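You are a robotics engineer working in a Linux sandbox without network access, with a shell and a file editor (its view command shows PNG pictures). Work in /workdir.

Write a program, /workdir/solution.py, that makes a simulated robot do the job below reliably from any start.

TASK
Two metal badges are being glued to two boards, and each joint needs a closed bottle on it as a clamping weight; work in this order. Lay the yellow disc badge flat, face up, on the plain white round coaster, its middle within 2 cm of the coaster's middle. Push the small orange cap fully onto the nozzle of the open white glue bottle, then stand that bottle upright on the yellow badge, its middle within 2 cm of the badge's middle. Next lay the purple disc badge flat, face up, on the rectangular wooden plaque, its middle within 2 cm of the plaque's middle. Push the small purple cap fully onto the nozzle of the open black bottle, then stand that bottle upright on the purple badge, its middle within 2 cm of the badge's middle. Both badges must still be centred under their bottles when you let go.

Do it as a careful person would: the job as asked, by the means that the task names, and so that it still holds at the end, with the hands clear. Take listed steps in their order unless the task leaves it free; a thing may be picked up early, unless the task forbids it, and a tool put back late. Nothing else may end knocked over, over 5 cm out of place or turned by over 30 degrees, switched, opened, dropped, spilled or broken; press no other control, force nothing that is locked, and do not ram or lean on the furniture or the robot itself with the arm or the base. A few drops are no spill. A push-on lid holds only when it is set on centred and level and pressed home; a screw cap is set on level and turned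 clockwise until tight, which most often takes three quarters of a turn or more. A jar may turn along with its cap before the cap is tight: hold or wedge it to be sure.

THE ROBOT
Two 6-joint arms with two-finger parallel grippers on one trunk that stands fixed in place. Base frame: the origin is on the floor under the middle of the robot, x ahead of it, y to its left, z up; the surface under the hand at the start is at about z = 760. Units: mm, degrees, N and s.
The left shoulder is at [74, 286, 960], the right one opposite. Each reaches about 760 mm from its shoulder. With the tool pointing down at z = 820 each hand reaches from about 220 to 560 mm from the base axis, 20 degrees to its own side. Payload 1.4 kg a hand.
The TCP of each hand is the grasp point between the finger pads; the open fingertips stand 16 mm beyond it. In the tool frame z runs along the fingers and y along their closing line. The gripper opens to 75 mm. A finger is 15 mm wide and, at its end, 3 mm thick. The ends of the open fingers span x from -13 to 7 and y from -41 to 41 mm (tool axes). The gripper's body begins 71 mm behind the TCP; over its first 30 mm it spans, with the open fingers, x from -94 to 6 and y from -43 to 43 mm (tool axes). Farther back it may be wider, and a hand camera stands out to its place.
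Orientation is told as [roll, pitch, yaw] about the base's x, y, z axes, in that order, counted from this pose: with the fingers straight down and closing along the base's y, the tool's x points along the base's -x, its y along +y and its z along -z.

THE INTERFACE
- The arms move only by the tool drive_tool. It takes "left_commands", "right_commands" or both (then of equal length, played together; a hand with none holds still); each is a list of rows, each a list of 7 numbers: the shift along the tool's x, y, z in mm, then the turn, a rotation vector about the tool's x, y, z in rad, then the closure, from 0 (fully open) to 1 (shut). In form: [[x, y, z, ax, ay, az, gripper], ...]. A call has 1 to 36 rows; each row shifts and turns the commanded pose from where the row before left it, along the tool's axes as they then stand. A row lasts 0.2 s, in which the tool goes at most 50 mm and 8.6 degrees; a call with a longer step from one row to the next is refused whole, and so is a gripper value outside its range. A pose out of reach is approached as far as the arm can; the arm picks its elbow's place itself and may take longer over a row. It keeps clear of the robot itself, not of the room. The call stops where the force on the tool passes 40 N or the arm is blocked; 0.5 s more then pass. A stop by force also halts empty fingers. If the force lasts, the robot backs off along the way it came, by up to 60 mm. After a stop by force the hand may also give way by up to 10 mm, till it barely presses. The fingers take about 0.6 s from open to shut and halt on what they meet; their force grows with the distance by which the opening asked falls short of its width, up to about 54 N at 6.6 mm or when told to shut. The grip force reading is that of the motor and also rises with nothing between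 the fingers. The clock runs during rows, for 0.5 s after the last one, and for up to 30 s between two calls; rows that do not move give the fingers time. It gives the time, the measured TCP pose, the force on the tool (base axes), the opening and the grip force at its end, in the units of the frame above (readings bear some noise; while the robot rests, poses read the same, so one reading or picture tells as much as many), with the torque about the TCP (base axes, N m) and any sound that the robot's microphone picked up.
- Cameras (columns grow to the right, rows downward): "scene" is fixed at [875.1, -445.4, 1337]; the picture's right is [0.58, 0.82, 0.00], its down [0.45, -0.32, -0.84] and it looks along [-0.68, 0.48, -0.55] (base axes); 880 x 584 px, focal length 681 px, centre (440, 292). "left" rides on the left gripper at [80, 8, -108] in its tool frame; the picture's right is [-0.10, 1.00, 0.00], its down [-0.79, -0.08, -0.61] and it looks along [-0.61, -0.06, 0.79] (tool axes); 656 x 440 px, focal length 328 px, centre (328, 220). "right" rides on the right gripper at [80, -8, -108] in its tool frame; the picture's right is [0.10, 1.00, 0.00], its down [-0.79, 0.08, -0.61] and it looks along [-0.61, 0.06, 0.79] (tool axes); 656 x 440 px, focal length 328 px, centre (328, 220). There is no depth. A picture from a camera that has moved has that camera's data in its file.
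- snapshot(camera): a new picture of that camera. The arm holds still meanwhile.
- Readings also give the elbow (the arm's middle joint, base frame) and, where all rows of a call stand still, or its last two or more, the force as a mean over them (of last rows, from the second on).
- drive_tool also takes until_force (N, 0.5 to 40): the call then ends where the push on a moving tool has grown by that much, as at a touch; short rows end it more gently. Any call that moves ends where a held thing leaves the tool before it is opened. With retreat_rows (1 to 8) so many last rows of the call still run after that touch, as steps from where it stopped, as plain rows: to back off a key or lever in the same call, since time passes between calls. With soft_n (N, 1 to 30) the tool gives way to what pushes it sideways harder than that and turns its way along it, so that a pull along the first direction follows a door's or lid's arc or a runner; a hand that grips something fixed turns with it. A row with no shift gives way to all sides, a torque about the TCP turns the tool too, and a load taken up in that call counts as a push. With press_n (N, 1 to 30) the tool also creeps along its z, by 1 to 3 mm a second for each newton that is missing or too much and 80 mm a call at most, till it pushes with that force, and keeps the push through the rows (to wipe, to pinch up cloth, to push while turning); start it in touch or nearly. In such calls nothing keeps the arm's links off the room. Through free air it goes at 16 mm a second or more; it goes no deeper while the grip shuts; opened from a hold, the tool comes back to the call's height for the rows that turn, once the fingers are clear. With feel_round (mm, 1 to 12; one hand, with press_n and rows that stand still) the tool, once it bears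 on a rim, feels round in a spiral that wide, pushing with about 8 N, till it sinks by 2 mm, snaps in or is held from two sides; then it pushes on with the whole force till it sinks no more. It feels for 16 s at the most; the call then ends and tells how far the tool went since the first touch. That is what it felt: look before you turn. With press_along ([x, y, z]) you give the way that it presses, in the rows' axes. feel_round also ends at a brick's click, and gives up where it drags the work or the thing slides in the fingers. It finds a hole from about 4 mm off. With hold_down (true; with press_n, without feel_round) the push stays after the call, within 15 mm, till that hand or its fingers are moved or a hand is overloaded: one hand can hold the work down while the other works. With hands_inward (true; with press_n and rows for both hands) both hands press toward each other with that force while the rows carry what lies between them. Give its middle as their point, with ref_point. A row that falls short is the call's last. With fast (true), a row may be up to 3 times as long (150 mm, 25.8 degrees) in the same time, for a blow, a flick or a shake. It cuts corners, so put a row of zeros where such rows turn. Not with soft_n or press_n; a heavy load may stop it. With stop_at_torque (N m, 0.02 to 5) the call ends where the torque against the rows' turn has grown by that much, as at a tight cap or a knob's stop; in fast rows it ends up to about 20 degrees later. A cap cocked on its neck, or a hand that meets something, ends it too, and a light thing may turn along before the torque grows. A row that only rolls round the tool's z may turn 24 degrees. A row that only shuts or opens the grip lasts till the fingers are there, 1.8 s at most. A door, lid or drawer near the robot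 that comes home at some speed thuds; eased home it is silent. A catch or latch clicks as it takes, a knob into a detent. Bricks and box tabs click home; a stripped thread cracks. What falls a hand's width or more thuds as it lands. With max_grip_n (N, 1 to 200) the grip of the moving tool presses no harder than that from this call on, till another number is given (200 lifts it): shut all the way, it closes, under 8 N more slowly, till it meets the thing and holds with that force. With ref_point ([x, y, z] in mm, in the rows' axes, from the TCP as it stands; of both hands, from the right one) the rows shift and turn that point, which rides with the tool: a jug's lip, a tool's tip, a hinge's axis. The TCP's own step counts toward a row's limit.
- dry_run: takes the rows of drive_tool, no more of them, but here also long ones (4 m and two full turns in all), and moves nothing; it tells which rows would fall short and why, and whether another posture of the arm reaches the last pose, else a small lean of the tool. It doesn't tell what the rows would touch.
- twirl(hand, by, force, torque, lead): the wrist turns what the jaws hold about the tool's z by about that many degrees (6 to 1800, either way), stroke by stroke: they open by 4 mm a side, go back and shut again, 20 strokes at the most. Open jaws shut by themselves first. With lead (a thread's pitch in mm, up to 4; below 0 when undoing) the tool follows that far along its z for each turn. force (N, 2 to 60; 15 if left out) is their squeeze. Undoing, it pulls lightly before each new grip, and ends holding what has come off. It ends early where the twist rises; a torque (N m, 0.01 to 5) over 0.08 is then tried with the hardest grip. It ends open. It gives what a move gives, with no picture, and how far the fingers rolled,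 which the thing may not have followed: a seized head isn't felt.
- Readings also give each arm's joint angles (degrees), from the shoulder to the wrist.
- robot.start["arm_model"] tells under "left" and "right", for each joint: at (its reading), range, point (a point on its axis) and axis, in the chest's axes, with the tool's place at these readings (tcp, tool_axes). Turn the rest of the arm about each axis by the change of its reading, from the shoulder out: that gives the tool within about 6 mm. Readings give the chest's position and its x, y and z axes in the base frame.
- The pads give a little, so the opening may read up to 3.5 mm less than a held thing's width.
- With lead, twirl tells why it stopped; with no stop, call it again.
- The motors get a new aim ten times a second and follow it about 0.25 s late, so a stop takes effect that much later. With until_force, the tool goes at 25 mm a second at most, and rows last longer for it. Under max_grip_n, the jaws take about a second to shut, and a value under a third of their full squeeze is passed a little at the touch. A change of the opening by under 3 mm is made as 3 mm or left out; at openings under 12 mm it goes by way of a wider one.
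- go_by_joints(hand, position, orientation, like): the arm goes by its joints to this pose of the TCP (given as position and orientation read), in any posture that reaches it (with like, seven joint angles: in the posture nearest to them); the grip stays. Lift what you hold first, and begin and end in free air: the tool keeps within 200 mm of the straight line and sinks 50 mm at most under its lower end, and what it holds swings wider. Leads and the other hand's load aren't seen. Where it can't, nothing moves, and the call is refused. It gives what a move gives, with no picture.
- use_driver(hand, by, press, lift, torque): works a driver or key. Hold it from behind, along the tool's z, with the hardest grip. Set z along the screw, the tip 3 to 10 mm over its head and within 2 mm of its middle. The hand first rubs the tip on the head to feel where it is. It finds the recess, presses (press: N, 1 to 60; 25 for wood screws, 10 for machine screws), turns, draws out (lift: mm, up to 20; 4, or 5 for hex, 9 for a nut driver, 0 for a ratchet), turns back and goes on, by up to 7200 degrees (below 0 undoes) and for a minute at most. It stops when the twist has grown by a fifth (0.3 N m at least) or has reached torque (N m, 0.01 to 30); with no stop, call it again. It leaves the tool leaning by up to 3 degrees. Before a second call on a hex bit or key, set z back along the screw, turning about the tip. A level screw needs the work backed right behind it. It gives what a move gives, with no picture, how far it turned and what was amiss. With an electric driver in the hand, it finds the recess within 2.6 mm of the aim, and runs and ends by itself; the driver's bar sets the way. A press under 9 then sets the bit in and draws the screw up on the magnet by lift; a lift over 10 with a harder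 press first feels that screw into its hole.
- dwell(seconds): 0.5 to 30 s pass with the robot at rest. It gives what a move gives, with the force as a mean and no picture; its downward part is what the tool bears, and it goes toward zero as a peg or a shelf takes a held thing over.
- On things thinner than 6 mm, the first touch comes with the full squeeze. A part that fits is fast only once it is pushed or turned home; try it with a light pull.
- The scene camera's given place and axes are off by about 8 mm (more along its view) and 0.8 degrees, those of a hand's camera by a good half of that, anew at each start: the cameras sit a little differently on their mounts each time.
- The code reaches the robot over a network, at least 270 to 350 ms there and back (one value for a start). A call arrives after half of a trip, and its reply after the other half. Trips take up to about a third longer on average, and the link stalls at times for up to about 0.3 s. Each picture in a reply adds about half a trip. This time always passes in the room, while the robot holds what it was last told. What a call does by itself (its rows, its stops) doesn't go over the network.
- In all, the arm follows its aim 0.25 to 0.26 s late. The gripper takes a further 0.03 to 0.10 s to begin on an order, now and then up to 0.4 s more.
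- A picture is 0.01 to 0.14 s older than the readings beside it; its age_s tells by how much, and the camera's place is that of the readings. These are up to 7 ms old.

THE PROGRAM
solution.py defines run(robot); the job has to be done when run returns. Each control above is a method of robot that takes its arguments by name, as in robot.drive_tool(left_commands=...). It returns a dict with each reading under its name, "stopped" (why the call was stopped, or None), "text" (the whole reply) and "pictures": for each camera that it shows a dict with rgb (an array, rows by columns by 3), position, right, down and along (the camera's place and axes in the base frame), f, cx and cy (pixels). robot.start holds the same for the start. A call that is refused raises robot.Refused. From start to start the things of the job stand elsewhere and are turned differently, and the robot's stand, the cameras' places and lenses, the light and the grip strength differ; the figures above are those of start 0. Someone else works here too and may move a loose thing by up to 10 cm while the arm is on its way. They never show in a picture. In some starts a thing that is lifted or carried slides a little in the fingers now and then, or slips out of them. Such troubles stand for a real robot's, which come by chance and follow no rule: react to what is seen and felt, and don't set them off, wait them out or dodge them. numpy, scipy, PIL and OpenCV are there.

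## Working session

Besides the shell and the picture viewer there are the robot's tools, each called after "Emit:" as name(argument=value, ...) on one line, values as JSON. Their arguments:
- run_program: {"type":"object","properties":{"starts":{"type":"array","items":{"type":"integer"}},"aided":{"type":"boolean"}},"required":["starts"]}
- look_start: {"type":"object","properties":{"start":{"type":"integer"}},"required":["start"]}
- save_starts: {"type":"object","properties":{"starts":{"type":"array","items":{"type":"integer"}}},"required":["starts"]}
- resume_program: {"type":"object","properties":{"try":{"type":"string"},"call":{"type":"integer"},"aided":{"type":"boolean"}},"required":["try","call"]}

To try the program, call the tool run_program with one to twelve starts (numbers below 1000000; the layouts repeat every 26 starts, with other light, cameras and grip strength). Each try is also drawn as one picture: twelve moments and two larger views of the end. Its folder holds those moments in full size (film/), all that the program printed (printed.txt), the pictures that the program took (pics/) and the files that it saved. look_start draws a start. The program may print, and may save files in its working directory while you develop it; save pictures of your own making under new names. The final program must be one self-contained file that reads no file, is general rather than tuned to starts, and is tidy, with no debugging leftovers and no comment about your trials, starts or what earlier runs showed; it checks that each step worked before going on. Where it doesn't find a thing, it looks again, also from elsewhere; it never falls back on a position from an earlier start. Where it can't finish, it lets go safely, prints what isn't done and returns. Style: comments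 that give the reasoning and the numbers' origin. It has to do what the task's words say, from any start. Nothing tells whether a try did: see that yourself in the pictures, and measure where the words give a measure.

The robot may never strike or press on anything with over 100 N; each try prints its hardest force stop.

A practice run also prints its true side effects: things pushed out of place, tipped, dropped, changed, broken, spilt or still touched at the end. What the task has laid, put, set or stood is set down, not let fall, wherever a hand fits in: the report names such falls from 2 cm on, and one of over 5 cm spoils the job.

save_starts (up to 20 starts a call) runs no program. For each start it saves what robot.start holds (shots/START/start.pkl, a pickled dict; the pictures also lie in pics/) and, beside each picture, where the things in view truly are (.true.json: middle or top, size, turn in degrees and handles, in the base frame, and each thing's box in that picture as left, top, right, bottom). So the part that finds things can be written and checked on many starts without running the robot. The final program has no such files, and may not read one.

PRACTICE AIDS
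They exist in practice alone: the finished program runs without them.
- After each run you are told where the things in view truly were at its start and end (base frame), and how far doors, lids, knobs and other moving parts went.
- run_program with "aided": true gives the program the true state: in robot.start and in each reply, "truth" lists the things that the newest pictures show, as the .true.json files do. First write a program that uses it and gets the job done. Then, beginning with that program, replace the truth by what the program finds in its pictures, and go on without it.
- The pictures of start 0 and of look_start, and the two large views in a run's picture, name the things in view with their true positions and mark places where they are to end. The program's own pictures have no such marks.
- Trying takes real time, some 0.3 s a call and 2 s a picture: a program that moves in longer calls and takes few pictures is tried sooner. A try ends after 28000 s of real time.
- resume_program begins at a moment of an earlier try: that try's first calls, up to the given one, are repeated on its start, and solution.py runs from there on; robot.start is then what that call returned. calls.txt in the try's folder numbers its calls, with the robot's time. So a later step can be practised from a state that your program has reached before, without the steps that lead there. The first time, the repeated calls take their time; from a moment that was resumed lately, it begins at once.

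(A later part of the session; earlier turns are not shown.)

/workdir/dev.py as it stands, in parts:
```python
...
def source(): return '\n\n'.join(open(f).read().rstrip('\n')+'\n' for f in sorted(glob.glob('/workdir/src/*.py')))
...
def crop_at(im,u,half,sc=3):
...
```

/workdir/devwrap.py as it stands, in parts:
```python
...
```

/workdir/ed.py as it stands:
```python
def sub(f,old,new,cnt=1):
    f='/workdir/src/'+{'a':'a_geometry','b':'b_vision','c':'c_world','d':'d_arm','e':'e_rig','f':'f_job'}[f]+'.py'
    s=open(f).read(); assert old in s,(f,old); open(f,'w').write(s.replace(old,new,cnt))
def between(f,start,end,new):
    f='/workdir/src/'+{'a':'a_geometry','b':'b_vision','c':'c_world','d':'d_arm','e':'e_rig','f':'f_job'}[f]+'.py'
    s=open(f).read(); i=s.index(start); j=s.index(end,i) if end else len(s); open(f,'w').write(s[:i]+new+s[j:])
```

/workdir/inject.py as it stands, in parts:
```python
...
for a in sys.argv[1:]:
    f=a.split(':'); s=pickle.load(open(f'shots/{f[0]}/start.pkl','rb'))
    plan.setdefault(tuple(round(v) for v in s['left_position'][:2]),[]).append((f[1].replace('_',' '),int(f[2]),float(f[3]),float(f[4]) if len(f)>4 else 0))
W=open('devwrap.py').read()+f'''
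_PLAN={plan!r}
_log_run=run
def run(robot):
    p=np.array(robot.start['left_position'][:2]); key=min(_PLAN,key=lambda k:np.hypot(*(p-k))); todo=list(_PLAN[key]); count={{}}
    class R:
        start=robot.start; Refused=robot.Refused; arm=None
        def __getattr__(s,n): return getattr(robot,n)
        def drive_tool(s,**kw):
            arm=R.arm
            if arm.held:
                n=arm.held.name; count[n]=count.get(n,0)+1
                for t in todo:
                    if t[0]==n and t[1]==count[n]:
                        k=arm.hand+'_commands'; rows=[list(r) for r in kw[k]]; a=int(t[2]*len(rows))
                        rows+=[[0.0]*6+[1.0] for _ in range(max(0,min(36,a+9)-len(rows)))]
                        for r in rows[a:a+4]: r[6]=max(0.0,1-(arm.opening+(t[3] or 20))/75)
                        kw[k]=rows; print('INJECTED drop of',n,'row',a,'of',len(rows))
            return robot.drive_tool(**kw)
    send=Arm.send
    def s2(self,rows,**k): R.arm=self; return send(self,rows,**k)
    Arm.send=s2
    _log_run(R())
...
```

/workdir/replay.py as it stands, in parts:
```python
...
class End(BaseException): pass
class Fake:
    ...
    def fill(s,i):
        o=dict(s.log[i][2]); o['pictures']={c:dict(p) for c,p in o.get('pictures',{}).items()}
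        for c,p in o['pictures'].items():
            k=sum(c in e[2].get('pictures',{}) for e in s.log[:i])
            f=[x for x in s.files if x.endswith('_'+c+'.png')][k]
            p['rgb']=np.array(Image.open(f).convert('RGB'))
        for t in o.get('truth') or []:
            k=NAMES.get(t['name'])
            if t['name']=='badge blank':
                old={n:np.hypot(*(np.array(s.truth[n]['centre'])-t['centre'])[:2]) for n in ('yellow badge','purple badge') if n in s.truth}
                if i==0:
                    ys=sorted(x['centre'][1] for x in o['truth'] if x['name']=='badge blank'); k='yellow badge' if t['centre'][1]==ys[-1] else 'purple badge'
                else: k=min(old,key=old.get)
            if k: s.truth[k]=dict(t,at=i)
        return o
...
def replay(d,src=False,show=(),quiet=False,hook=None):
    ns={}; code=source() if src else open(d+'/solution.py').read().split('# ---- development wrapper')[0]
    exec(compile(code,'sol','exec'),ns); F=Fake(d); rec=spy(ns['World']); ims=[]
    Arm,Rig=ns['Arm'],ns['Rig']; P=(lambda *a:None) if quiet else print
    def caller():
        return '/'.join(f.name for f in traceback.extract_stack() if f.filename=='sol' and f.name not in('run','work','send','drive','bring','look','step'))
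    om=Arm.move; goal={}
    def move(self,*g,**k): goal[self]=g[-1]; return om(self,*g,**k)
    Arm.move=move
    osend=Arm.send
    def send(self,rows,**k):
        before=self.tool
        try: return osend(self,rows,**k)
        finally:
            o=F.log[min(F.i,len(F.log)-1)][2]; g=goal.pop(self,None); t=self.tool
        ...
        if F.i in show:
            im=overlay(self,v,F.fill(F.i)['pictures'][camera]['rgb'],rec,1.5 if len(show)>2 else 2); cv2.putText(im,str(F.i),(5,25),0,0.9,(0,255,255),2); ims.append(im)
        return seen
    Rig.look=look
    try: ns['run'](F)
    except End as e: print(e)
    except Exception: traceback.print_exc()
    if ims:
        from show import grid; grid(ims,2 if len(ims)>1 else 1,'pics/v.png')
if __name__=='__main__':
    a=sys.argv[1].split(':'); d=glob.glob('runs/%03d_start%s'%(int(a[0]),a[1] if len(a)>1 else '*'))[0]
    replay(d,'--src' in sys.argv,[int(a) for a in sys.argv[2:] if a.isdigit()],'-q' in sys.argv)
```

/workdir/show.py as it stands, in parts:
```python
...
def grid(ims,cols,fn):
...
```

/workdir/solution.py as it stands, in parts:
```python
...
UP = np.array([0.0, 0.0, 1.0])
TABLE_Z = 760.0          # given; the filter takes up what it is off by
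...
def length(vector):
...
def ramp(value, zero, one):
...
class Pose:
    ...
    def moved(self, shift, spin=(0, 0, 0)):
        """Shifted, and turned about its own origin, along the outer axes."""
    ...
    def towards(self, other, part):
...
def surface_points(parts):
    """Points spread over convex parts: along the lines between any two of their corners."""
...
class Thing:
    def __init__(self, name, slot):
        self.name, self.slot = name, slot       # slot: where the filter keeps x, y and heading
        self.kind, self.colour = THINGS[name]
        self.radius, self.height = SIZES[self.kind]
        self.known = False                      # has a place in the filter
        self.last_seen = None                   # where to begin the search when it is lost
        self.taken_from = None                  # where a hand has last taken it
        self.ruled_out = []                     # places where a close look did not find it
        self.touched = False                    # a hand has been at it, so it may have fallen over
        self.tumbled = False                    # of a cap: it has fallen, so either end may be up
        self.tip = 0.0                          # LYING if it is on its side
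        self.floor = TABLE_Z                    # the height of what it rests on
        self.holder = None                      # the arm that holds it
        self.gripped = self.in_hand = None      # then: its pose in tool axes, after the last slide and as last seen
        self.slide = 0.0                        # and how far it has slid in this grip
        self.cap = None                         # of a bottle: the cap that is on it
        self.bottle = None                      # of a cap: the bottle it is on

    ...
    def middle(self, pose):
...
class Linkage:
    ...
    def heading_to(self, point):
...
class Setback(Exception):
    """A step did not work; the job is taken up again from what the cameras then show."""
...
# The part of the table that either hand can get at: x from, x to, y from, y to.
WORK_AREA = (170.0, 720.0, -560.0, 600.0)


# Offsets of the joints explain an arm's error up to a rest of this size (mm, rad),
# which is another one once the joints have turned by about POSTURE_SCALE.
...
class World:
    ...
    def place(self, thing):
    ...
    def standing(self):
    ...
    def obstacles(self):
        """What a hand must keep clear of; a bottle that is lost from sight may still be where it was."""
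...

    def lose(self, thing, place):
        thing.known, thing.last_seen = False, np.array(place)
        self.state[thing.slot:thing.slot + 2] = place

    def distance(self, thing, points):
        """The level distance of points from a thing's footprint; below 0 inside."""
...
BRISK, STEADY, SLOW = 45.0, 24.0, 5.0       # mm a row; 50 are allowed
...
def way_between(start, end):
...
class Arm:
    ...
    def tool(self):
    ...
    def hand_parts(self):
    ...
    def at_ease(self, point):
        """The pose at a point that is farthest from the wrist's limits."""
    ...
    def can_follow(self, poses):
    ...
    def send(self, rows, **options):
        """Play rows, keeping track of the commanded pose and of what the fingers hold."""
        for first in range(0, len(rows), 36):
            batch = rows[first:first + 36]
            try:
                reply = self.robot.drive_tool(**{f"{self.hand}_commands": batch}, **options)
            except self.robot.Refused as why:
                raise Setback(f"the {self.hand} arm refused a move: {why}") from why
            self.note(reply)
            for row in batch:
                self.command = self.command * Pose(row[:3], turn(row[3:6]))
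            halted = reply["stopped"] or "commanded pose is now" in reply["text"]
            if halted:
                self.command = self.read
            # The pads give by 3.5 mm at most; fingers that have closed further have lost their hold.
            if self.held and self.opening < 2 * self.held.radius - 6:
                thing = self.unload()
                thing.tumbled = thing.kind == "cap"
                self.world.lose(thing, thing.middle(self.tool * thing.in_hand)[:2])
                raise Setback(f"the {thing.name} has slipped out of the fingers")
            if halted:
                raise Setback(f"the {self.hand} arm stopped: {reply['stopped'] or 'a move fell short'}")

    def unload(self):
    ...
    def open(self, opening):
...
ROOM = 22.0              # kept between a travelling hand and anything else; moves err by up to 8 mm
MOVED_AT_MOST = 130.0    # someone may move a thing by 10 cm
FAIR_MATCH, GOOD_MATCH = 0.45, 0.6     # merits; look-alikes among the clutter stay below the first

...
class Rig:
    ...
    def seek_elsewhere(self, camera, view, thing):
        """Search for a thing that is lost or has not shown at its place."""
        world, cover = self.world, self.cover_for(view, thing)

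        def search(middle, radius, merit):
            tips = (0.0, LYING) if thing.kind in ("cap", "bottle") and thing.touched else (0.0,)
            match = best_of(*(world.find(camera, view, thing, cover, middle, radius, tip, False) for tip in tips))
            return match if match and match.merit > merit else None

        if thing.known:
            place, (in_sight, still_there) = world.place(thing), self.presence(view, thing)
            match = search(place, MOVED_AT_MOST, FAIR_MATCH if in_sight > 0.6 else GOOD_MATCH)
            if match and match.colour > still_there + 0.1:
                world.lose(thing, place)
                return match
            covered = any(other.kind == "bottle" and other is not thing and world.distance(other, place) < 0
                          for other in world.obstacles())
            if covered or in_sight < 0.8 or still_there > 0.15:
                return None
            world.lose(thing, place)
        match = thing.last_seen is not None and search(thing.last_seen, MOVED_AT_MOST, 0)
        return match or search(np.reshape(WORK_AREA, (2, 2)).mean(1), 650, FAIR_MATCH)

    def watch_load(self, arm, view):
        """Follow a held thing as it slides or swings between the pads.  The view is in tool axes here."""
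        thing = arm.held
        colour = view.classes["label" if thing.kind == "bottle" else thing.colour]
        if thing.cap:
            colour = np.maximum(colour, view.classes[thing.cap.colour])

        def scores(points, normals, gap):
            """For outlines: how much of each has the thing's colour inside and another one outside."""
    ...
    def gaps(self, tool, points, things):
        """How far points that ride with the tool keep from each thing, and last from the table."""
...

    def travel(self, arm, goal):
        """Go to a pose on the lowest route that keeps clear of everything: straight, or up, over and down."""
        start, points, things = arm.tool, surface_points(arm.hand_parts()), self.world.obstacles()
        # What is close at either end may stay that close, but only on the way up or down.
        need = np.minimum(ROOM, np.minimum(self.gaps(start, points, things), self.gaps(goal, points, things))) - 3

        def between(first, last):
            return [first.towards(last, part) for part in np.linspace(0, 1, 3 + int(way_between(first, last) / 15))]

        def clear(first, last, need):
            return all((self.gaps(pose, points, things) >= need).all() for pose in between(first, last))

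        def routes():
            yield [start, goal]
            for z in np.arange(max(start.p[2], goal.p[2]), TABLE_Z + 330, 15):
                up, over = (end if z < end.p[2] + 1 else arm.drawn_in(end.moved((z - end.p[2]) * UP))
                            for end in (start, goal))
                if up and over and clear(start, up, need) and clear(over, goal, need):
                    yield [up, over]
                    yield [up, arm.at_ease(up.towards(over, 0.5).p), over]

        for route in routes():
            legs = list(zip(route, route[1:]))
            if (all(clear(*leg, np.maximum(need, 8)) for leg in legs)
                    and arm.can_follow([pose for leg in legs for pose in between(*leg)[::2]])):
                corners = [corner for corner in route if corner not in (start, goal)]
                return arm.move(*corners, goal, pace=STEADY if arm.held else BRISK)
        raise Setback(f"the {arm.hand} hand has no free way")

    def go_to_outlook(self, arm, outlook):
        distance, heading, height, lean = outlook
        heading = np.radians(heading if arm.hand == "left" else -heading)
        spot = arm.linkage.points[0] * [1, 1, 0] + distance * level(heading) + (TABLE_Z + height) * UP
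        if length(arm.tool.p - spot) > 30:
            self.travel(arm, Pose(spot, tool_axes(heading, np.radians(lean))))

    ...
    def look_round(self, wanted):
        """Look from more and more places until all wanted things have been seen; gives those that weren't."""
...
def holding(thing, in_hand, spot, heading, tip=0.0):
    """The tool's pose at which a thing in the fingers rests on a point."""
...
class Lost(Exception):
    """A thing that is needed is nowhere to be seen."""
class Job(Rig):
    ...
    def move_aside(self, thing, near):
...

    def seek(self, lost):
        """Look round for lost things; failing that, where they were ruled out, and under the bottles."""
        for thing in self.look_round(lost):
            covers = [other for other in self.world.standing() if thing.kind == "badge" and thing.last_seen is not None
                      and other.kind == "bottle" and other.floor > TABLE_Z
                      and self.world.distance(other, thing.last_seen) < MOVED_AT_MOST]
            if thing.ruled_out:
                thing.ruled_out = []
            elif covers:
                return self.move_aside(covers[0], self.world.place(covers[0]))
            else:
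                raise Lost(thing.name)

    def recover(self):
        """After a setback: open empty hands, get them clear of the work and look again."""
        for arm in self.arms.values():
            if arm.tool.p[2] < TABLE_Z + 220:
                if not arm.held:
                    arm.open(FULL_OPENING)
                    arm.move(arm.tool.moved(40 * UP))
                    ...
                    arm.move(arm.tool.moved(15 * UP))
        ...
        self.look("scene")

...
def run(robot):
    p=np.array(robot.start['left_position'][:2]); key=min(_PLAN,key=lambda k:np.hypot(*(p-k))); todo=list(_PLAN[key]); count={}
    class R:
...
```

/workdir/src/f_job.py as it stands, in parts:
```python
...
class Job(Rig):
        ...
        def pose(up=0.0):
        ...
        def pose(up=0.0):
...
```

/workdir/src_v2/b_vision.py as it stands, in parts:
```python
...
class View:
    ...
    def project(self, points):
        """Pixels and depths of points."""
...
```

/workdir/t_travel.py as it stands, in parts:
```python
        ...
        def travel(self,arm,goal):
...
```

```bash
cd /workdir && python3 - <<'E'
from ed import *
between('e','    def travel(self, arm, goal):','    def go_to_outlook','''    def travel(self, arm, goal):
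        """Go to a pose on the lowest route that keeps clear of everything: straight, or up, over and down."""
        start, points, things = arm.tool, surface_points(arm.hand_parts()), self.world.obstacles()
        # What is close at either end may stay that close, but only on the way up or down.
        near = np.minimum(ROOM, np.minimum(self.gaps(start, points, things), self.gaps(goal, points, things))) - 3

        def free(first, last, need):
            poses = [first.towards(last, part) for part in np.linspace(0, 1, 3 + int(way_between(first, last) / 15))]
            return (all((self.gaps(pose, points, things) >= need).all() for pose in poses)
                    and arm.can_follow(poses[::2] + [last]))

        def raised(end, z):
            """A pose at that height from which the hand can get straight to an end, or None."""
            if z < end.p[2] + 1:
                return end
            above = end.moved((z - end.p[2]) * UP)
            poses = map(arm.drawn_in, (above, arm.at_ease(above.p)))
            return next((pose for pose in poses if pose and free(end, pose, near)), None)

        def routes():
            yield [start, goal]
            for z in np.arange(max(start.p[2], goal.p[2]), TABLE_Z + 330, 15):
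                up, over = raised(start, z), raised(goal, z)
                if up and over:
                    yield [up, over]
                    yield [up, arm.at_ease(up.towards(over, 0.5).p), over]

        for route in routes():
            if all(free(*leg, np.maximum(near, 8)) for leg in zip(route, route[1:])):
                corners = [corner for corner in route if corner not in (start, goal)]
                return arm.move(*corners, goal, pace=STEADY if arm.held else BRISK)
        raise Setback(f"the {arm.hand} hand has no free way")

''')
# search region
sub('a','''        self.last_seen = None                   # where to begin the search when it is lost
''','''        self.last_seen = self.stray = None      # when it is lost: round where to search, and how far
''')
sub('c','''    def lose(self, thing, place):
        thing.known, thing.last_seen = False, np.array(place)
''','''    def lose(self, thing, place, stray=MOVED_AT_MOST):
        thing.known, thing.last_seen, thing.stray = False, np.array(place), stray
''')
sub('c','''WORK_AREA = (170.0, 720.0, -560.0, 600.0)

''','''WORK_AREA = (170.0, 720.0, -560.0, 600.0)
MOVED_AT_MOST = 130.0    # someone may move a thing by 10 cm
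ANYWHERE = 700.0         # a search this wide covers the work area
''')
sub('e','''MOVED_AT_MOST = 130.0    # someone may move a thing by 10 cm
''','')
between('e','        match = thing.last_seen is not None and search','    def watch_load','''        if thing.last_seen is None:
            return search(np.reshape(WORK_AREA, (2, 2)).mean(1), ANYWHERE, FAIR_MATCH)
        return search(thing.last_seen, thing.stray, GOOD_MATCH * ramp(thing.stray, MOVED_AT_MOST, ANYWHERE))

''')
sub('d','''            batch = rows[first:first + 36]
''','''            batch, before = rows[first:first + 36], self.tool.p
''')
sub('d','''                self.world.lose(thing, thing.middle(self.tool * thing.in_hand)[:2])
''','''                way = (self.tool.p - before)[:2]      # it fell somewhere on this way
                self.world.lose(thing, before[:2] + way / 2, length(way) / 2 + MOVED_AT_MOST)
''')
between('f','    def seek(self, lost):','    def recover','''    def seek(self, lost):
        """Look round for lost things; failing that, where they were ruled out, under the bottles, and farther off."""
        for thing in self.look_round(lost):
            if thing.last_seen is None or thing.stray == ANYWHERE:
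                raise Lost(thing.name)
            covers = [other for other in self.world.standing()
                      if (thing.kind, other.kind) == ("badge", "bottle") and other.floor > TABLE_Z
                      and self.world.distance(other, thing.last_seen) < MOVED_AT_MOST]
            if thing.ruled_out:
                thing.ruled_out = []
            elif covers:
                return self.move_aside(covers[0], self.world.place(covers[0]))
            else:
                thing.stray = ANYWHERE

''')
E
cat > tipdrop.py <<'E'
"""Dev solution that topples a held thing on purpose, to practise recovery.  START:thing:tip_deg:swing_deg:height"""
from dev import *
plan={}
for a in sys.argv[1:]:
    f=a.split(':'); s=pickle.load(open(f'shots/{f[0]}/start.pkl','rb'))
    plan.setdefault(tuple(round(v) for v in s['left_position'][:2]),{})[f[1].replace('_',' ')]=tuple(map(float,f[2:]))
W=open('devwrap.py').read()+f'''
_PLAN={plan!r}
_log_run=run
def _setup(robot):
    p=np.array(robot.start['left_position'][:2]); key=min(_PLAN,key=lambda k:np.hypot(*(p-k))); todo=dict(_PLAN[key])
    hold=Job.check_hold
    def check_hold(self,arm):
        thing=arm.held
        if thing.name not in todo: return hold(self,arm)
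        tip,swing,up=todo.pop(thing.name)
        spot=np.r_[thing.taken_from,TABLE_Z+up]; spot[0]-=60*(thing.kind=='bottle')
        heading=arm.linkage.heading_to(spot)+np.radians(swing)
        self.travel(arm,holding(thing,thing.in_hand,spot,heading,np.radians(tip)))
        print('TOPPLING',thing.name)
        arm.send([[0.0]*6+[0.0]]*5+[[0.0]*6+[0.0]]*3)
        arm.unload(); arm.closure=0.0; thing.tumbled=thing.kind=='cap'; self.world.lose(thing,spot[:2])
        raise Setback('toppled')
    Job.check_hold=check_hold
def run(robot):
    _setup(robot); _log_run(robot)
'''
open('solution.py','w').write(source()+'\n\n'+W); print(plan)
E
python3 - <<'E'
import re
s=open('/workdir/replay.py').read()
s=s.replace("""    exec(compile(code,'sol','exec'),ns); F=Fake(d);""","""    exec(compile(code,'sol','exec'),ns); F=Fake(d)
    full=open(d+'/solution.py').read()
    if 'def _setup' in full:
        exec(full[full.index('_PLAN='):full.rindex('def run(robot)')].replace('_log_run=run',''),ns); ns['_setup'](F)
    pass;""")
open('/workdir/replay.py','w').write(s)
E
python3 tipdrop.py 14:orange_cap:-45:0:50 15:orange_cap:45:0:50 16:purple_cap:-45:40:50 17:purple_cap:45:-30:50; python3 t_travel.py 15:15 37 --src | tail -5
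```

```text
{(294, 159): {'orange cap': (-45.0, 0.0, 50.0)}, (302, 139): {'orange cap': (45.0, 0.0, 50.0)}, (293, 161): {'purple cap': (-45.0, 40.0, 50.0)}, (271, 450): {'purple cap': (45.0, -30.0, 50.0)}}
Bringing the yellow badge to the coaster.
Bringing the orange cap to the white bottle.
Setback: the orange cap has slipped out of the fingers.
Setting the orange cap right.
diverged at 37: snapshot ['camera'] vs drive_tool ['left_commands']
```

Emit:
run_program(starts=[14,15,16,17], aided=true)

```text
start 14: the program ran to its end; ended at 726 s after 452 calls; force stops 0; side effects: glue/cap tipped; picture: runs/016_start14/film.png
truly, at the start (base frame, mm): badge blank middle [410.0, 220.0, 763.0], turned -90.0 degrees; blank coaster middle [500.0, 180.0, 762.0], turned -90.0 degrees; glue bottle middle [500.0, 300.0, 832.0], turned -90.0 degrees; badge blank middle [400.0, -70.0, 763.0], turned -90.0 degrees; wooden plaque middle [500.0, -20.0, 767.0], turned -90.0 degrees; resin bottle middle [500.0, -160.0, 832.0], turned -90.0 degrees; resin bottle cap middle [400.0, 120.0, 773.0], turned -90.0 degrees; glue bottle cap middle [400.0, 40.0, 773.0], turned -90.0 degrees
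truly, at the end (base frame, mm): badge blank middle [505.0, 178.0, 767.0], turned -78.0 degrees; blank coaster middle [500.0, 179.0, 762.0], turned -90.0 degrees; glue bottle middle [501.0, 300.0, 832.0], turned -90.0 degrees; badge blank middle [400.0, -70.0, 763.0], turned -90.0 degrees; wooden plaque middle [500.0, -20.0, 767.0], turned -90.0 degrees; resin bottle middle [500.0, -160.0, 832.0], turned -90.0 degrees; resin bottle cap middle [400.0, 120.0, 773.0], turned -90.0 degrees
truly, parts that move: flamingo pencil pouch zip slider slides from 0 (shut) to 209 (open) mm: 0 at the start, 0 to 0 on the way, 0 at the end; flamingo pencil pouch flap turns from 0 (shut) to 40 (open) degrees: -0 at the start, -0 to -0 on the way, -0 at the end; mailer lid turns from 0 (shut) to 115 (open) degrees: 105 at the start, 105 to 105 on the way, 105 at the end
Bringing the yellow badge to the coaster.
Bringing the orange cap to the white bottle.
TOPPLING orange cap
Setback: toppled.
Setting the orange cap right.
Bringing the yellow badge to the coaster.
Bringing the orange cap to the white bottle.
Setback: the orange cap has caught on the nozzle.
Bringing the orange cap to the white bottle.
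Setback: the orange cap has caught on the nozzle.
Bringing the orange cap to the white bottle.
Setback: the orange cap has caught on the nozzle.
Bringing the orange cap to the white bottle.
Setback: the orange cap has caught on the nozzle.
Bringing the orange cap to the white bottle.
Setback: the orange cap has caught on the nozzle.
Bringing the orange cap to the white bottle.
Setback: the orange cap has caught on the nozzle.
Bringing the orange cap to the white bottle.
Setback: the orange cap has caught on the nozzle.
Bringing the orange cap to the white bottle.
Setback: the orange cap has caught on the nozzle.
Bringing the orange cap to the white bottle.
Setback: the orange cap has caught on the nozzle.
Bringing the orange cap to the white bottle.
Setback: the orange cap has caught on the nozzle.
Bringing the orange cap to the white bottle.
Setback: the orange cap has caught on the nozzle.
Bringing the orange cap to the white bottle.
Setback: the orange cap has caught on the nozzle.
Bringing the orange cap to the white bottle.
Setback: the orange cap has caught on the nozzle.
Bringing the orange cap to the white bottle.
Setback: the orange cap has caught on the nozzle.
Bringing the orange cap to the white bottle.
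Setback: the orange cap has caught on the nozzle.
Bringing the orange cap to the white bottle.
Setback: the orange cap has caught on the nozzle.
Bringing the orange cap to the white bottle.
Setback: the orange cap has caught on the nozzle.
Bringing the orange cap to the white bottle.
Setback: the orange cap has caught on the nozzle.
Bringing the orange cap to the white bottle.
Setback: the orange cap has caught on the nozzle.
Bringing the orange cap to the white bottle.
Setback: the orange cap has caught on the nozzle.
Not done: the orange cap is not on the white bottle.
Not done: the white bottle is not on the yellow badge.
Not done: the purple badge is not on the plaque.
Not done: the purple cap is not on the black bottle.
Not done: the black bottle is not on the purple badge.

start 15: the program ran to its end; ended at 243 s after 145 calls; force stops 0; side effects: none; picture: runs/016_start15/film.png
truly, at the start (base frame, mm): badge blank middle [410.0, 170.0, 763.0], turned -90.0 degrees; blank coaster middle [500.0, 130.0, 762.0], turned -90.0 degrees; glue bottle middle [500.0, 250.0, 832.0], turned -90.0 degrees; badge blank middle [400.0, -120.0, 763.0], turned -90.0 degrees; wooden plaque middle [500.0, -70.0, 767.0], turned -90.0 degrees; resin bottle middle [500.0, -210.0, 832.0], turned -90.0 degrees; resin bottle cap middle [400.0, 70.0, 773.0], turned -90.0 degrees; glue bottle cap middle [400.0, -10.0, 773.0], turned -90.0 degrees
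truly, at the end (base frame, mm): badge blank middle [500.0, 131.0, 767.0], turned -91.0 degrees; blank coaster middle [500.0, 130.0, 762.0], turned -90.0 degrees; glue bottle middle [501.0, 131.0, 842.0], turned -104.0 degrees; badge blank middle [499.0, -70.0, 777.0], turned -90.0 degrees; wooden plaque middle [500.0, -70.0, 767.0], turned -90.0 degrees; resin bottle middle [500.0, -71.0, 852.0], turned -74.0 degrees; glue bottle cap middle [501.0, 131.0, 905.0], turned -69.0 degrees; resin bottle cap middle [500.0, -71.0, 916.0], turned -109.0 degrees; order card middle [620.0, 360.0, 760.0], turned -86.0 degrees
truly, parts that move: flamingo pencil pouch zip slider slides from 0 (shut) to 209 (open) mm: 0 at the start, 0 to 0 on the way, 0 at the end; flamingo pencil pouch flap turns from 0 (shut) to 40 (open) degrees: -0 at the start, -0 to -0 on the way, -0 at the end; mailer lid turns from 0 (shut) to 115 (open) degrees: 105 at the start, 105 to 105 on the way, 105 at the end
Bringing the yellow badge to the coaster.
Bringing the orange cap to the white bottle.
Setback: the left hand has no free way.
Bringing the orange cap to the white bottle.
Bringing the white bottle to the yellow badge.
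Bringing the purple badge to the plaque.
Bringing the purple cap to the black bottle.
Bringing the black bottle to the purple badge.
Done: both badges are centred on their boards, each under its closed bottle.

start 16: the program ran to its end; ended at 753 s after 475 calls; force stops 0; side effects: resin/cap tipped; picture: runs/016_start16/film.png
truly, at the start (base frame, mm): badge blank middle [410.0, 220.0, 763.0], turned -90.0 degrees; blank coaster middle [500.0, 180.0, 762.0], turned -90.0 degrees; glue bottle middle [500.0, 300.0, 832.0], turned -90.0 degrees; badge blank middle [400.0, -70.0, 763.0], turned -90.0 degrees; wooden plaque middle [500.0, -20.0, 767.0], turned -90.0 degrees; resin bottle middle [500.0, -160.0, 832.0], turned -90.0 degrees; resin bottle cap middle [400.0, 120.0, 773.0], turned -90.0 degrees; glue bottle cap middle [400.0, 40.0, 773.0], turned -90.0 degrees
truly, at the end (base frame, mm): badge blank middle [500.0, 179.0, 767.0], turned -80.0 degrees; blank coaster middle [500.0, 180.0, 762.0], turned -90.0 degrees; glue bottle middle [501.0, 178.0, 842.0], turned -106.0 degrees; badge blank middle [500.0, -21.0, 777.0], turned -93.0 degrees; wooden plaque middle [500.0, -20.0, 767.0], turned -90.0 degrees; resin bottle middle [500.0, -160.0, 832.0], turned -90.0 degrees; glue bottle cap middle [502.0, 178.0, 905.0], turned -68.0 degrees
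truly, parts that move: flamingo pencil pouch zip slider slides from 0 (shut) to 209 (open) mm: 0 at the start, 0 to 0 on the way, 0 at the end; flamingo pencil pouch flap turns from 0 (shut) to 40 (open) degrees: -0 at the start, -0 to -0 on the way, -0 at the end; mailer lid turns from 0 (shut) to 115 (open) degrees: 105 at the start, 105 to 105 on the way, 105 at the end
Bringing the yellow badge to the coaster.
Bringing the orange cap to the white bottle.
Bringing the white bottle to the yellow badge.
Bringing the purple badge to the plaque.
Bringing the purple cap to the black bottle.
TOPPLING purple cap
Setback: toppled.
Setting the purple cap right.
Bringing the purple cap to the black bottle.
Setback: the purple cap has caught on the nozzle.
Bringing the purple cap to the black bottle.
Setback: the purple cap has slid in the fingers.
Bringing the purple cap to the black bottle.
Setback: the purple cap has slid in the fingers.
Bringing the purple cap to the black bottle.
Setback: the purple cap has slid in the fingers.
Bringing the purple cap to the black bottle.
Setback: the purple cap has caught on the nozzle.
Bringing the purple cap to the black bottle.
Setback: the purple cap has caught on the nozzle.
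Bringing the purple cap to the black bottle.
Setback: the purple cap has slid in the fingers.
Bringing the purple cap to the black bottle.
Setback: the purple cap has caught on the nozzle.
Bringing the purple cap to the black bottle.
Setback: the purple cap has caught on the nozzle.
Bringing the purple cap to the black bottle.
Setback: the purple cap has caught on the nozzle.
Bringing the purple cap to the black bottle.
Setback: the purple cap has caught on the nozzle.
Bringing the purple cap to the black bottle.
Setback: the purple cap has caught on the nozzle.
Bringing the purple cap to the black bottle.
Setback: the purple cap has caught on the nozzle.
Bringing the purple cap to the black bottle.
Setback: the purple cap has caught on the nozzle.
Bringing the purple cap to the black bottle.
Setback: the purple cap has slid in the fingers.
Not done: the purple cap is not on the black bottle.
Not done: the black bottle is not on the purple badge.

start 17: the program ran to its end; ended at 264 s after 164 calls; force stops 0; side effects: none; picture: runs/016_start17/film.png
truly, at the start (base frame, mm): badge blank middle [410.0, 120.0, 763.0], turned -90.0 degrees; blank coaster middle [500.0, 80.0, 762.0], turned -90.0 degrees; glue bottle middle [500.0, 200.0, 832.0], turned -90.0 degrees; badge blank middle [400.0, -170.0, 763.0], turned -90.0 degrees; wooden plaque middle [500.0, -120.0, 767.0], turned -90.0 degrees; resin bottle middle [500.0, -260.0, 832.0], turned -90.0 degrees; glue bottle cap middle [400.0, -60.0, 773.0], turned -90.0 degrees; resin bottle cap middle [400.0, 20.0, 773.0], turned -90.0 degrees; mailer box middle [500.0, 580.0, 790.0], turned -90.0 degrees; mailer lid middle [608.0, 580.0, 913.0], turned to 105.0 degrees (shut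 0.0, open 115.0)
truly, at the end (base frame, mm): badge blank middle [501.0, 80.0, 767.0], turned -90.0 degrees; blank coaster middle [500.0, 80.0, 762.0], turned -90.0 degrees; glue bottle middle [503.0, 77.0, 842.0], turned -104.0 degrees; badge blank middle [500.0, -119.0, 777.0], turned -88.0 degrees; wooden plaque middle [500.0, -120.0, 767.0], turned -90.0 degrees; resin bottle middle [499.0, -119.0, 852.0], turned -78.0 degrees; resin bottle cap middle [499.0, -118.0, 916.0], turned -105.0 degrees; glue bottle cap middle [503.0, 77.0, 905.0], turned -70.0 degrees; order card middle [620.0, 310.0, 760.0], turned -86.0 degrees
truly, parts that move: mailer lid turns from 0 (shut) to 115 (open) degrees: 105 at the start, 105 to 105 on the way, 105 at the end; flamingo pencil pouch zip slider slides from 0 (shut) to 209 (open) mm: 0 at the start, 0 to 0 on the way, 0 at the end; flamingo pencil pouch flap turns from 0 (shut) to 40 (open) degrees: -0 at the start, -0 to -0 on the way, -0 at the end
Bringing the yellow badge to the coaster.
Bringing the orange cap to the white bottle.
Bringing the white bottle to the yellow badge.
Bringing the purple badge to the plaque.
Bringing the purple cap to the black bottle.
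Setback: the right hand has no free way.
Bringing the purple cap to the black bottle.
Bringing the black bottle to the purple badge.
Setback: the black bottle has slipped out of the fingers.
Bringing the black bottle to the purple badge.
Done: both badges are centred on their boards, each under its closed bottle.
```

```bash
cd /workdir && python3 replay.py 16:17 | sed -n '/Bringing the black bottle/,$p' | cut -c1-330 | sed -n 6,22p; python3 - <<'E'
import pickle
L=pickle.load(open('runs/016_start17/log.pkl','rb'))
last=None
for i,e in enumerate(L):
    t=[(t['centre'],t.get('tilt')) for t in e[2].get('truth') or [] if 'resin bottle'==t['name']]
    if t and t!=last and 115<i<145: print(i,t); last=t
E
```

```text
129 LOOK right take/see err [ -4.4  -9.3 -10.2  -2.7   4.9   1.6] bbe[-4.9 -6.8] pbe[-3.4 -7.4] pe[-4.  -7.4] 
130 r t213 n7 take/settle/move tcp [ 486.1 -266.3  847.2] miss [-0.9  1.2  0.5] [ 0.  -0.2  0.1] F [3.3 0.2 1.4] w 75.0
131 r t214 n2 take/relax tcp [ 485.8 -266.7  847.1] went [-0.3 -0.4 -0.1] F [-0.5  0.6  0.2] w 75.0
132 r t217 n3 take/shut tcp [ 485.8 -266.7  846.9] went [-0.  -0.  -0.2] F [ 0.4 -0.2  0. ] w 47.3
133 r t219 n5 take/move tcp [ 482.7 -267.6  866. ] miss [-3.1 -0.9 -2.9] [-0.1  0.6  0. ] F [ 0.  -0.1 -4.8] w 47.3
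134 LOOK right take err [ -5.1  -8.9 -11.2  -2.8   5.    1.6] pbe[-3.5 -7.7] pe[-4.1 -7.6]  HELD err [-4.5 -6.3 -0.2] tilt true 1 est 2.3 fit [ 0.8  1.4 -1. ] sup 0.82 seen 0.76 slid False total 0.0
135 LOOK scene  err [  3.9 -10.7  -1.7   0.4   0.1  -0.1] wbe[-1.3 -7.3] pbe[-3.5 -7. ] cr[-1.6 -7.6] pe[-4.2 -7.3] 
136 r t222 n8 <genexpr>/set_down/travel/move tcp [ 490.  -246.7  903.8] miss [ -3.4 -66.   12.8] [ -0.4  -0.7 -13.6] F [ 1.8 -0.3  0.4] w 23.9 stopped in row 4 (right hand): the held thing left the tool; the commanded pose is now the measured one
Setback: the black bottle has slipped out of the fingers.
137 r t224 n1 recover/open tcp [ 490.  -247.4  903.8] went [-0.  -0.7  0. ] F [ 0.3 -0.3  0.1] w 75.0
138 r t225 n4 recover/move tcp [ 490.5 -247.9  943.6] miss [ 0.5 -0.5 -0.2] [-0.   0.2  0. ] F [-0.4 -0.3 -1.7] w 75.0
139 LOOK right recover err [ -4.7  -9.8 -11.5  -3.1   4.6   1.4] pbe[-3.6 -7.1] pe[-4.2 -7.4]  UNKNOWN ['black bottle']
140 LOOK scene recover err [  3.8 -10.7  -1.4   0.4   0.1  -0.1] wbe[-1.4 -7.4] bbe[-5.1 -5.9] pbe[-3.5 -6.9] cr[-1.7 -7.7] pe[-4.2 -7.4] 
Bringing the black bottle to the purple badge.
141 r t230 n7 take/travel/move tcp [ 413.3 -257.1  872. ] miss [-0.  -0.3  0.3] [-0.1 -0.1  0.2] F [-3.6 -1.8  1.9] w 75.0
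142 LOOK right take/see err [-3.8 -9.2 -9.  -2.9  4.9  1.6] bbe[-5.  -6.3] pbe[-3.9 -7.5] pe[-4.2 -7.1] 
143 r t233 n5 take/move tcp [ 479.6 -249.9  846.7] miss [ 1.6 -0.6  0. ] [ 0.  -0.2 -0.1] F [-7.7 -1.5  0.3] w 75.0
116 [([500.0, -260.0, 832.0], 0)]
120 [([499.0, -260.0, 832.0], 1)]
122 [([500.0, -260.0, 832.0], 0)]
132 [([500.0, -259.0, 832.0], 0)]
133 [([496.0, -260.0, 850.0], 1)]
136 [([494.0, -252.0, 834.0], 6)]
137 [([491.0, -242.0, 832.0], 0)]
```

```bash
cd /workdir && python3 replay.py 16:14 | sed -n '/TOPPLING/,$p' | cut -c1-250 | sed -n 1,36p
```

```text
TOPPLING orange cap
 34 l t60 n8  tcp [393.1  50.6 830.3] went [-0.4  0.4 -0.3] F [-0.3  0.6  1.5] w 75.0
Setback: toppled.
 35 l t62 n5 recover/move tcp [393.7  51.4 872.7] miss [0.5 0.8 2.4] [-0.4 -0.5  0. ] F [ 0.9  0.  -3.3] w 75.0
 36 LOOK left recover err [ 2.5  2.5  3.7  3.2 -3.  -0.8] bbe[0.1 4.9] pbe[-0.5  6.5](0.77) pe[-1.7  5.3]  UNKNOWN ['orange cap']
 37 LOOK scene recover err [ 2.4  0.6  0.1  0.3 -0.  -0.6] wbe[0.6 3.8] bbe[-0.5  5.6] ocp[0.5 3.8] pcp[0.5 4.3] ybe[0.9 4.4] cr[0.7 3.8] pe[-0.8  4.5] 
Setting the orange cap right.
 38 l t66 n1 set_right/take/open tcp [395.4  50.2 873.9] went [-0.1  0.2  0.6] F [ 0.1 -0.  -3. ] w 45.0
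 39 l t68 n6 set_right/take/travel/move tcp [305.1 103.5 815.9] miss [-1.2  0.2 -0.2] [ 0.1 -0.1 -0. ] F [-0.8  2.2 -1.6] w 45.0
 40 LOOK left set_right/take/see err [ 4.2  2.3  4.1  2.9 -3.2 -1.8] ocp[2.5 3.1] pcp[1.2 4. ] pbe[-0.2  6.8] cr[1.4 4. ] pe[0.  4.6] 
 41 l t71 n5 set_right/take/move tcp [328.6  89.6 779.1] miss [-0.7  0.5 -1. ] [-0.1  0.   0.1] F [-2.1  1.5 -1.9] w 45.0
 42 LOOK left set_right/take/see err [ 6.4  0.8  2.9  3.  -3.3 -1.7] ocp[3.5 3.5] pcp[1.4 4. ] cr[1.8 4.1] pe[-0.2  4.5](0.83) 
 43 l t74 n6 set_right/take/settle/move tcp [328.6  90.2 779.1] miss [-1.8  0.7 -0.9] [ 0.1  0.  -0.1] F [-1.5  1.6  0.8] w 45.0
 44 l t76 n6 set_right/take/settle/move tcp [330.8  89.4 780.1] miss [ 0.4 -0.1  0. ] [0.1 0.1 0.1] F [-0.1  1.4  4. ] w 45.0
 45 l t77 n2 set_right/take/lower/move tcp [331.4  88.4 776.2] miss [ 1.  -1.1  2.2] [-0.  -0.2  0. ] F [-1.5  1.6  5.6] w 44.9
 46 l t78 n2 set_right/take/relax tcp [331.6  88.8 776.6] went [0.2 0.3 0.4] F [-0.1 -0.6 -2.2] w 45.0
 47 l t81 n3 set_right/take/shut tcp [331.7  88.9 776.7] went [0.1 0.1 0. ] F [ 0.5 -0.4 -0.5] w 15.1
 48 l t83 n5 set_right/take/move tcp [331.3  88.7 799.7] miss [-0.4 -0.2  1. ] [ 0.1  0.1 -0.1] F [ 0.8  0.4 -3.3] w 15.1
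 49 LOOK left set_right/take err [ 4.8  1.5  3.5  3.5 -2.8 -1.9] pcp[1.4 3.4] ybe[-9.8  1.3](0.71) pbe[-5.8 14.3](0.71) cr[1.8 3.2] pe[-0.6  5.9](0.65)  HELD err [ 2.9  3.3 -2.8] tilt true 90 est 74.8 fit [0.3 2.4 1.8] sup 1.00 seen 0.53 slid True to
 50 l t91 n26 set_right/put_aside/<genexpr>/set_down/travel/move tcp [332.5  76.1 807.7] miss [-0.8 -0.5  1.8] [-0.7  0.1  0.2] F [-2.3  4.9  1.6] w 15.1
 51 LOOK left set_right/put_aside/<genexpr>/set_down err [ 7.7 -5.7 -2.5  0.3 -0.3 -5. ] pcp[2.4 3.2]  HELD err [ 4.2  7.9 -2.7] tilt true 164 est 0.6 fit [-0.1  0.5  0.7] sup 1.00 seen 0.54 slid False total 8.2
 52 l t92 n1 set_right/put_aside/<genexpr>/set_down/lower/move tcp [333.7  74.9 800. ] miss [ 0.5 -1.7  0.4] [-0.3 -0.1  0.3] F [-2.9  2.2  0.9] w 15.1
 53 l t94 n2 set_right/put_aside/<genexpr>/set_down/lower/move tcp [334.   75.7 795. ] miss [ 0.8 -0.9  1.5] [-0.2  0.   0.1] F [-1.   0.7  1.5] w 15.1
 54 l t95 n2 set_right/put_aside/<genexpr>/set_down/lower/move tcp [333.9  75.9 790.1] miss [ 0.7 -0.6  1.5] [-0.   0.1  0.2] F [-2.3  1.3  1.9] w 15.1
 55 l t96 n2 set_right/put_aside/<genexpr>/set_down/lower/move tcp [334.4  74.9 785.4] miss [ 1.1 -1.6  1.8] [-0.4 -0.2 -0.1] F [0.2 0.1 1. ] w 15.1
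 56 l t98 n2 set_right/put_aside/<genexpr>/set_down/lower/move tcp [334.7  76.7 781. ] miss [1.5 0.1 1.4] [-0.1 -0.1  0.3] F [-0.9 -0.1  1.2] w 15.1
 57 l t99 n1 set_right/put_aside/<genexpr>/set_down/lower/move tcp [333.6  75.3 780.7] miss [ 0.3 -1.2  3.1] [-0.  0.  0.] F [-1.   3.4  2.5] w 15.1
 58 l t100 n2 set_right/put_aside/<genexpr>/set_down/relax tcp [333.6  75.3 781.2] went [-0.  -0.   0.5] F [ 2.  -2.9 -0.8] w 15.1
 59 l t102 n1 set_right/put_aside/<genexpr>/set_down/open tcp [333.5  75.4 781.1] went [-0.1  0.  -0.1] F [ 1.3 -1.2 -0.3] w 45.1
 60 l t103 n4 set_right/put_aside/<genexpr>/set_down/move tcp [331.1  66.8 831. ] miss [-0.2  1.2 -0.1] [ 0.6 -0.  -0.1] F [ 0.   0.9 -2.2] w 45.1
 61 LOOK left set_right/put_aside/<genexpr>/set_down err [ 7.6 -5.8 -3.4  0.3 -0.2 -5. ] pcp[2.5 3.2] 
Bringing the yellow badge to the coaster.
 62 l t106 n1 take/open tcp [330.7  65.8 830.3] went [-1.2 -1.5  1. ] F [ 1.6 -2.1 -2.1] w 70.1
 63 l t111 n17 take/travel/move tcp [483.  183.3 825.8] miss [2.6 0.2 0.1] [-0.4 -0.5  0.2] F [-5.2  1.5  1.3] w 70.1
 64 LOOK left take/see err [ 3.7  3.4  1.4  3.1 -2.1 -3.7] pcp[2.7 4.1] ybe[3.3 3.9] cr[3.4 3.4] pe[1.5 5.1] 
 65 l t113 n5 take/settle/move tcp [491.7 185.7 827.5] miss [-0.8 -0.3  1.8] [-0.2 -0.2 -0.2] F [ 3.2 -1.2  1.7] w 70.1
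```

```bash
cd /workdir && cat > t_pics.py <<'E'
"""t_pics.py RUN:START calls... [--thing NAME] [--half N]: raw crops round a thing"""
from replay import *
from show import grid
ims=[]
name=sys.argv[sys.argv.index('--thing')+1].replace('_',' '); half=int(sys.argv[sys.argv.index('--half')+1]) if '--half' in sys.argv else 60
for spec in [a for a in sys.argv[1:] if ':' in a]:
    a=spec.split(':'); calls=list(map(int,a[2].split(',')))
    def hook(ns,rig,F,camera,seen,rec):
        if F.i in calls:
            t=rig.things[name]; v=rig.views[camera]; pose=t.holder.tool*t.in_hand if t.holder else rig.world.pose(t)
            u=v.project(t.middle(pose)[None])[0][0]; rgb=F.fill(F.i)['pictures'][camera]['rgb'][:,:,::-1]
            im=cv2.resize(crop_at(rgb,u,half,1),(300,300),interpolation=cv2.INTER_CUBIC); cv2.putText(im,f'{a[1]}:{F.i}',(3,15),0,0.5,(255,255,255),1); ims.append(im)
        if F.i>=max(calls): raise End('')
    import io,contextlib
    with contextlib.redirect_stdout(io.StringIO()): replay(glob.glob('runs/%03d_start%s'%(int(a[0]),a[1]))[0],'--src' in sys.argv,quiet=True,hook=hook)
grid(ims,min(len(ims),5),'pics/v.png')
E
python3 replay.py 16:16 | sed -n '/TOPPLING/,$p' | grep LOOK | cut -c1-60 | head -12 | tr '\n' ';'; python3 t_pics.py 16:14:24,26,30,37,40,42,49,51,61 --thing orange_cap
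```

```text
106 LOOK right recover err [ -0.7  -4.2 -10.6  -2.    1.3  -;107 LOOK scene recover err [ -7.9 -11.1   2.7  -0.7   0.3   ;111 LOOK left set_right/take/see err [-2.9  1.7 -3.2  2.3  1;113 LOOK left set_right/take/see err [-3.   1.7 -3.7  2.3  1;120 LOOK left set_right/take err [-2.8  0.2 -4.4  2.5  1.2  ;122 LOOK left set_right/put_aside/<genexpr>/set_down err [-0;130 LOOK left set_right/put_aside/<genexpr>/set_down err [-0;134 LOOK right take/see err [ 1.1 -9.5 -5.2 -2.   0.5 -0.6] ;136 LOOK right take/see err [ 0.9 -9.6 -5.6 -2.   0.4 -0.6] ;140 LOOK right take err [ 1.  -9.5 -6.5 -2.   0.7 -0.5] pe[-;141 LOOK scene  err [ -7.6 -11.5   2.7  -0.8   0.3   0. ] wb;143 LOOK right push_on/see err [-6.7 -2.6 -1.6 -1.1  1.4 -0.;
```

View /workdir/pics/v.png

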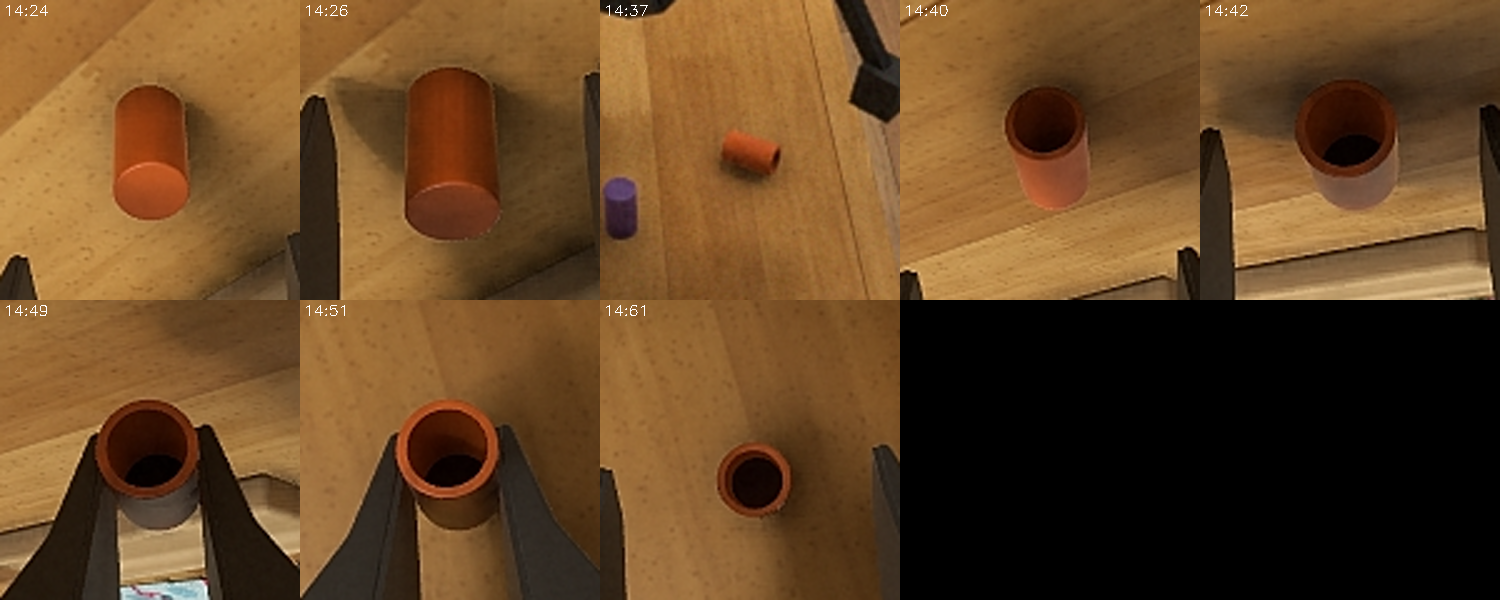

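```bash
cd /workdir && grep -n "tumbled\|\.tip\b\|if tip\| tip)" src/*.py | cut -c1-170
```

```text
src/a_geometry.py:170:        self.tumbled = False                    # of a cap: it has fallen, so either end may be up
src/a_geometry.py:171:        self.tip = 0.0                          # LYING if it is on its side
src/a_geometry.py:202:        return self.floor + (2 * self.radius if self.tip else self.height)
src/c_world.py:68:        return thing.resting(*self.state[thing.slot:thing.slot + 3], thing.tip, thing.floor)
src/c_world.py:84:        thing.known, thing.tip = True, tip
src/c_world.py:95:        if thing.kind == "plaque" or thing.tip:
src/c_world.py:96:            beyond = np.abs(local) - ([thing.height / 2, thing.radius] if thing.tip else [65, 45])
src/c_world.py:120:                    points = thing.resting(x, y, heading, thing.tip, thing.floor).carry(match.points)
src/c_world.py:126:                    if thing.kind == "plaque" or thing.tip:
src/c_world.py:174:                headings = np.arange(0, 2 * np.pi if tip and thing.kind == "bottle" else np.pi, np.pi / 12)
src/c_world.py:210:        match.tip, match.heading = tip, heading + match.change[5]
src/c_world.py:211:        match.place = (thing.middle(match.pose) if tip else match.pose.p)[:2]
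src/d_arm.py:163:                thing.tumbled = thing.kind == "cap"
src/e_rig.py:58:                    world.put(thing, match.place, match.heading, match.tip)
src/e_rig.py:78:        first = doubt < 8 and world.prove(view, thing, cover, place, world.heading(thing), thing.tip, spread, doubt)
src/e_rig.py:81:        return best_of(first, world.find(camera, view, thing, cover, place, min(10 + 1.5 * doubt, 70), thing.tip, True))
src/f_job.py:30:def grip_for(thing, tip):
src/f_job.py:31:    return GRIPS[("fallen " if abs(tip) > LYING / 2 or thing.tumbled else "") + thing.kind]
src/f_job.py:42:    grip, axes = grip_for(thing, tip), tool_axes(0, np.radians(lean))
src/f_job.py:79:        grip = grip_for(thing, tip)
src/f_job.py:83:            pose = holding(thing, in_hand, spot, heading, tip)
src/f_job.py:136:        before, tip = self.world.place(thing), thing.tip
src/f_job.py:144:        if thing.tip != tip:
src/f_job.py:145:            raise Setback(f"the {thing.name} has {'fallen over' if thing.tip else 'not fallen after all'}")
src/f_job.py:148:        if arm.held.slide > grip_for(arm.held, arm.held.tip).play:
src/f_job.py:153:        grip = grip_for(thing, tip)
src/f_job.py:156:            along = self.world.heading(thing) + np.pi * (tip < 0) if tip else heading
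src/f_job.py:157:            return holding(thing, in_hand, self.spot_of(thing) + up * UP, along, tip)
src/f_job.py:198:        way = self.plan_end(arm, thing, thing.in_hand, spot, self.stack(target) if target else [], tip)
src/f_job.py:204:            pose = holding(thing, thing.in_hand, point, way[1], tip)
src/f_job.py:232:        grip = grip_for(thing, tip)
src/f_job.py:244:            if any(self.set_down(arm, spot, tip) for spot, tip in product(spots, tips)):
src/f_job.py:331:        thing.tumbled, plans = thing.kind == "cap", []
src/f_job.py:332:        for arm, tip in product(self.arms.values(), (-LYING, LYING) if thing.tip else (0.0,)):
src/f_job.py:333:            for rank, lean in enumerate(grip_for(thing, tip).leans):
src/f_job.py:334:                in_hand = in_hand_pose(thing, lean, tip)
src/f_job.py:335:                heading = self.world.heading(thing) + np.pi * (tip < 0) if tip else None
src/f_job.py:338:                    plans.append((way[0] + 10 * rank + 30 * (tip > 0), arm, in_hand, way[1], tip))
src/f_job.py:343:        if thing.tumbled and self.wrong_way_round(arm):
src/f_job.py:345:        thing.tumbled = False
src/f_job.py:354:        return (thing.known and base.known and thing.loose() and not thing.tip
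src/f_job.py:374:        fallen = [other for other in (thing, target) if other.loose() and (other.tip or other.tumbled)]
src/f_job.py:377:                             or thing.slide > grip_for(thing, thing.tip).play):
src/f_job.py:385:            self.set_right(other) if other.tip or other.tumbled else self.move_aside(other, self.world.place(other))
```

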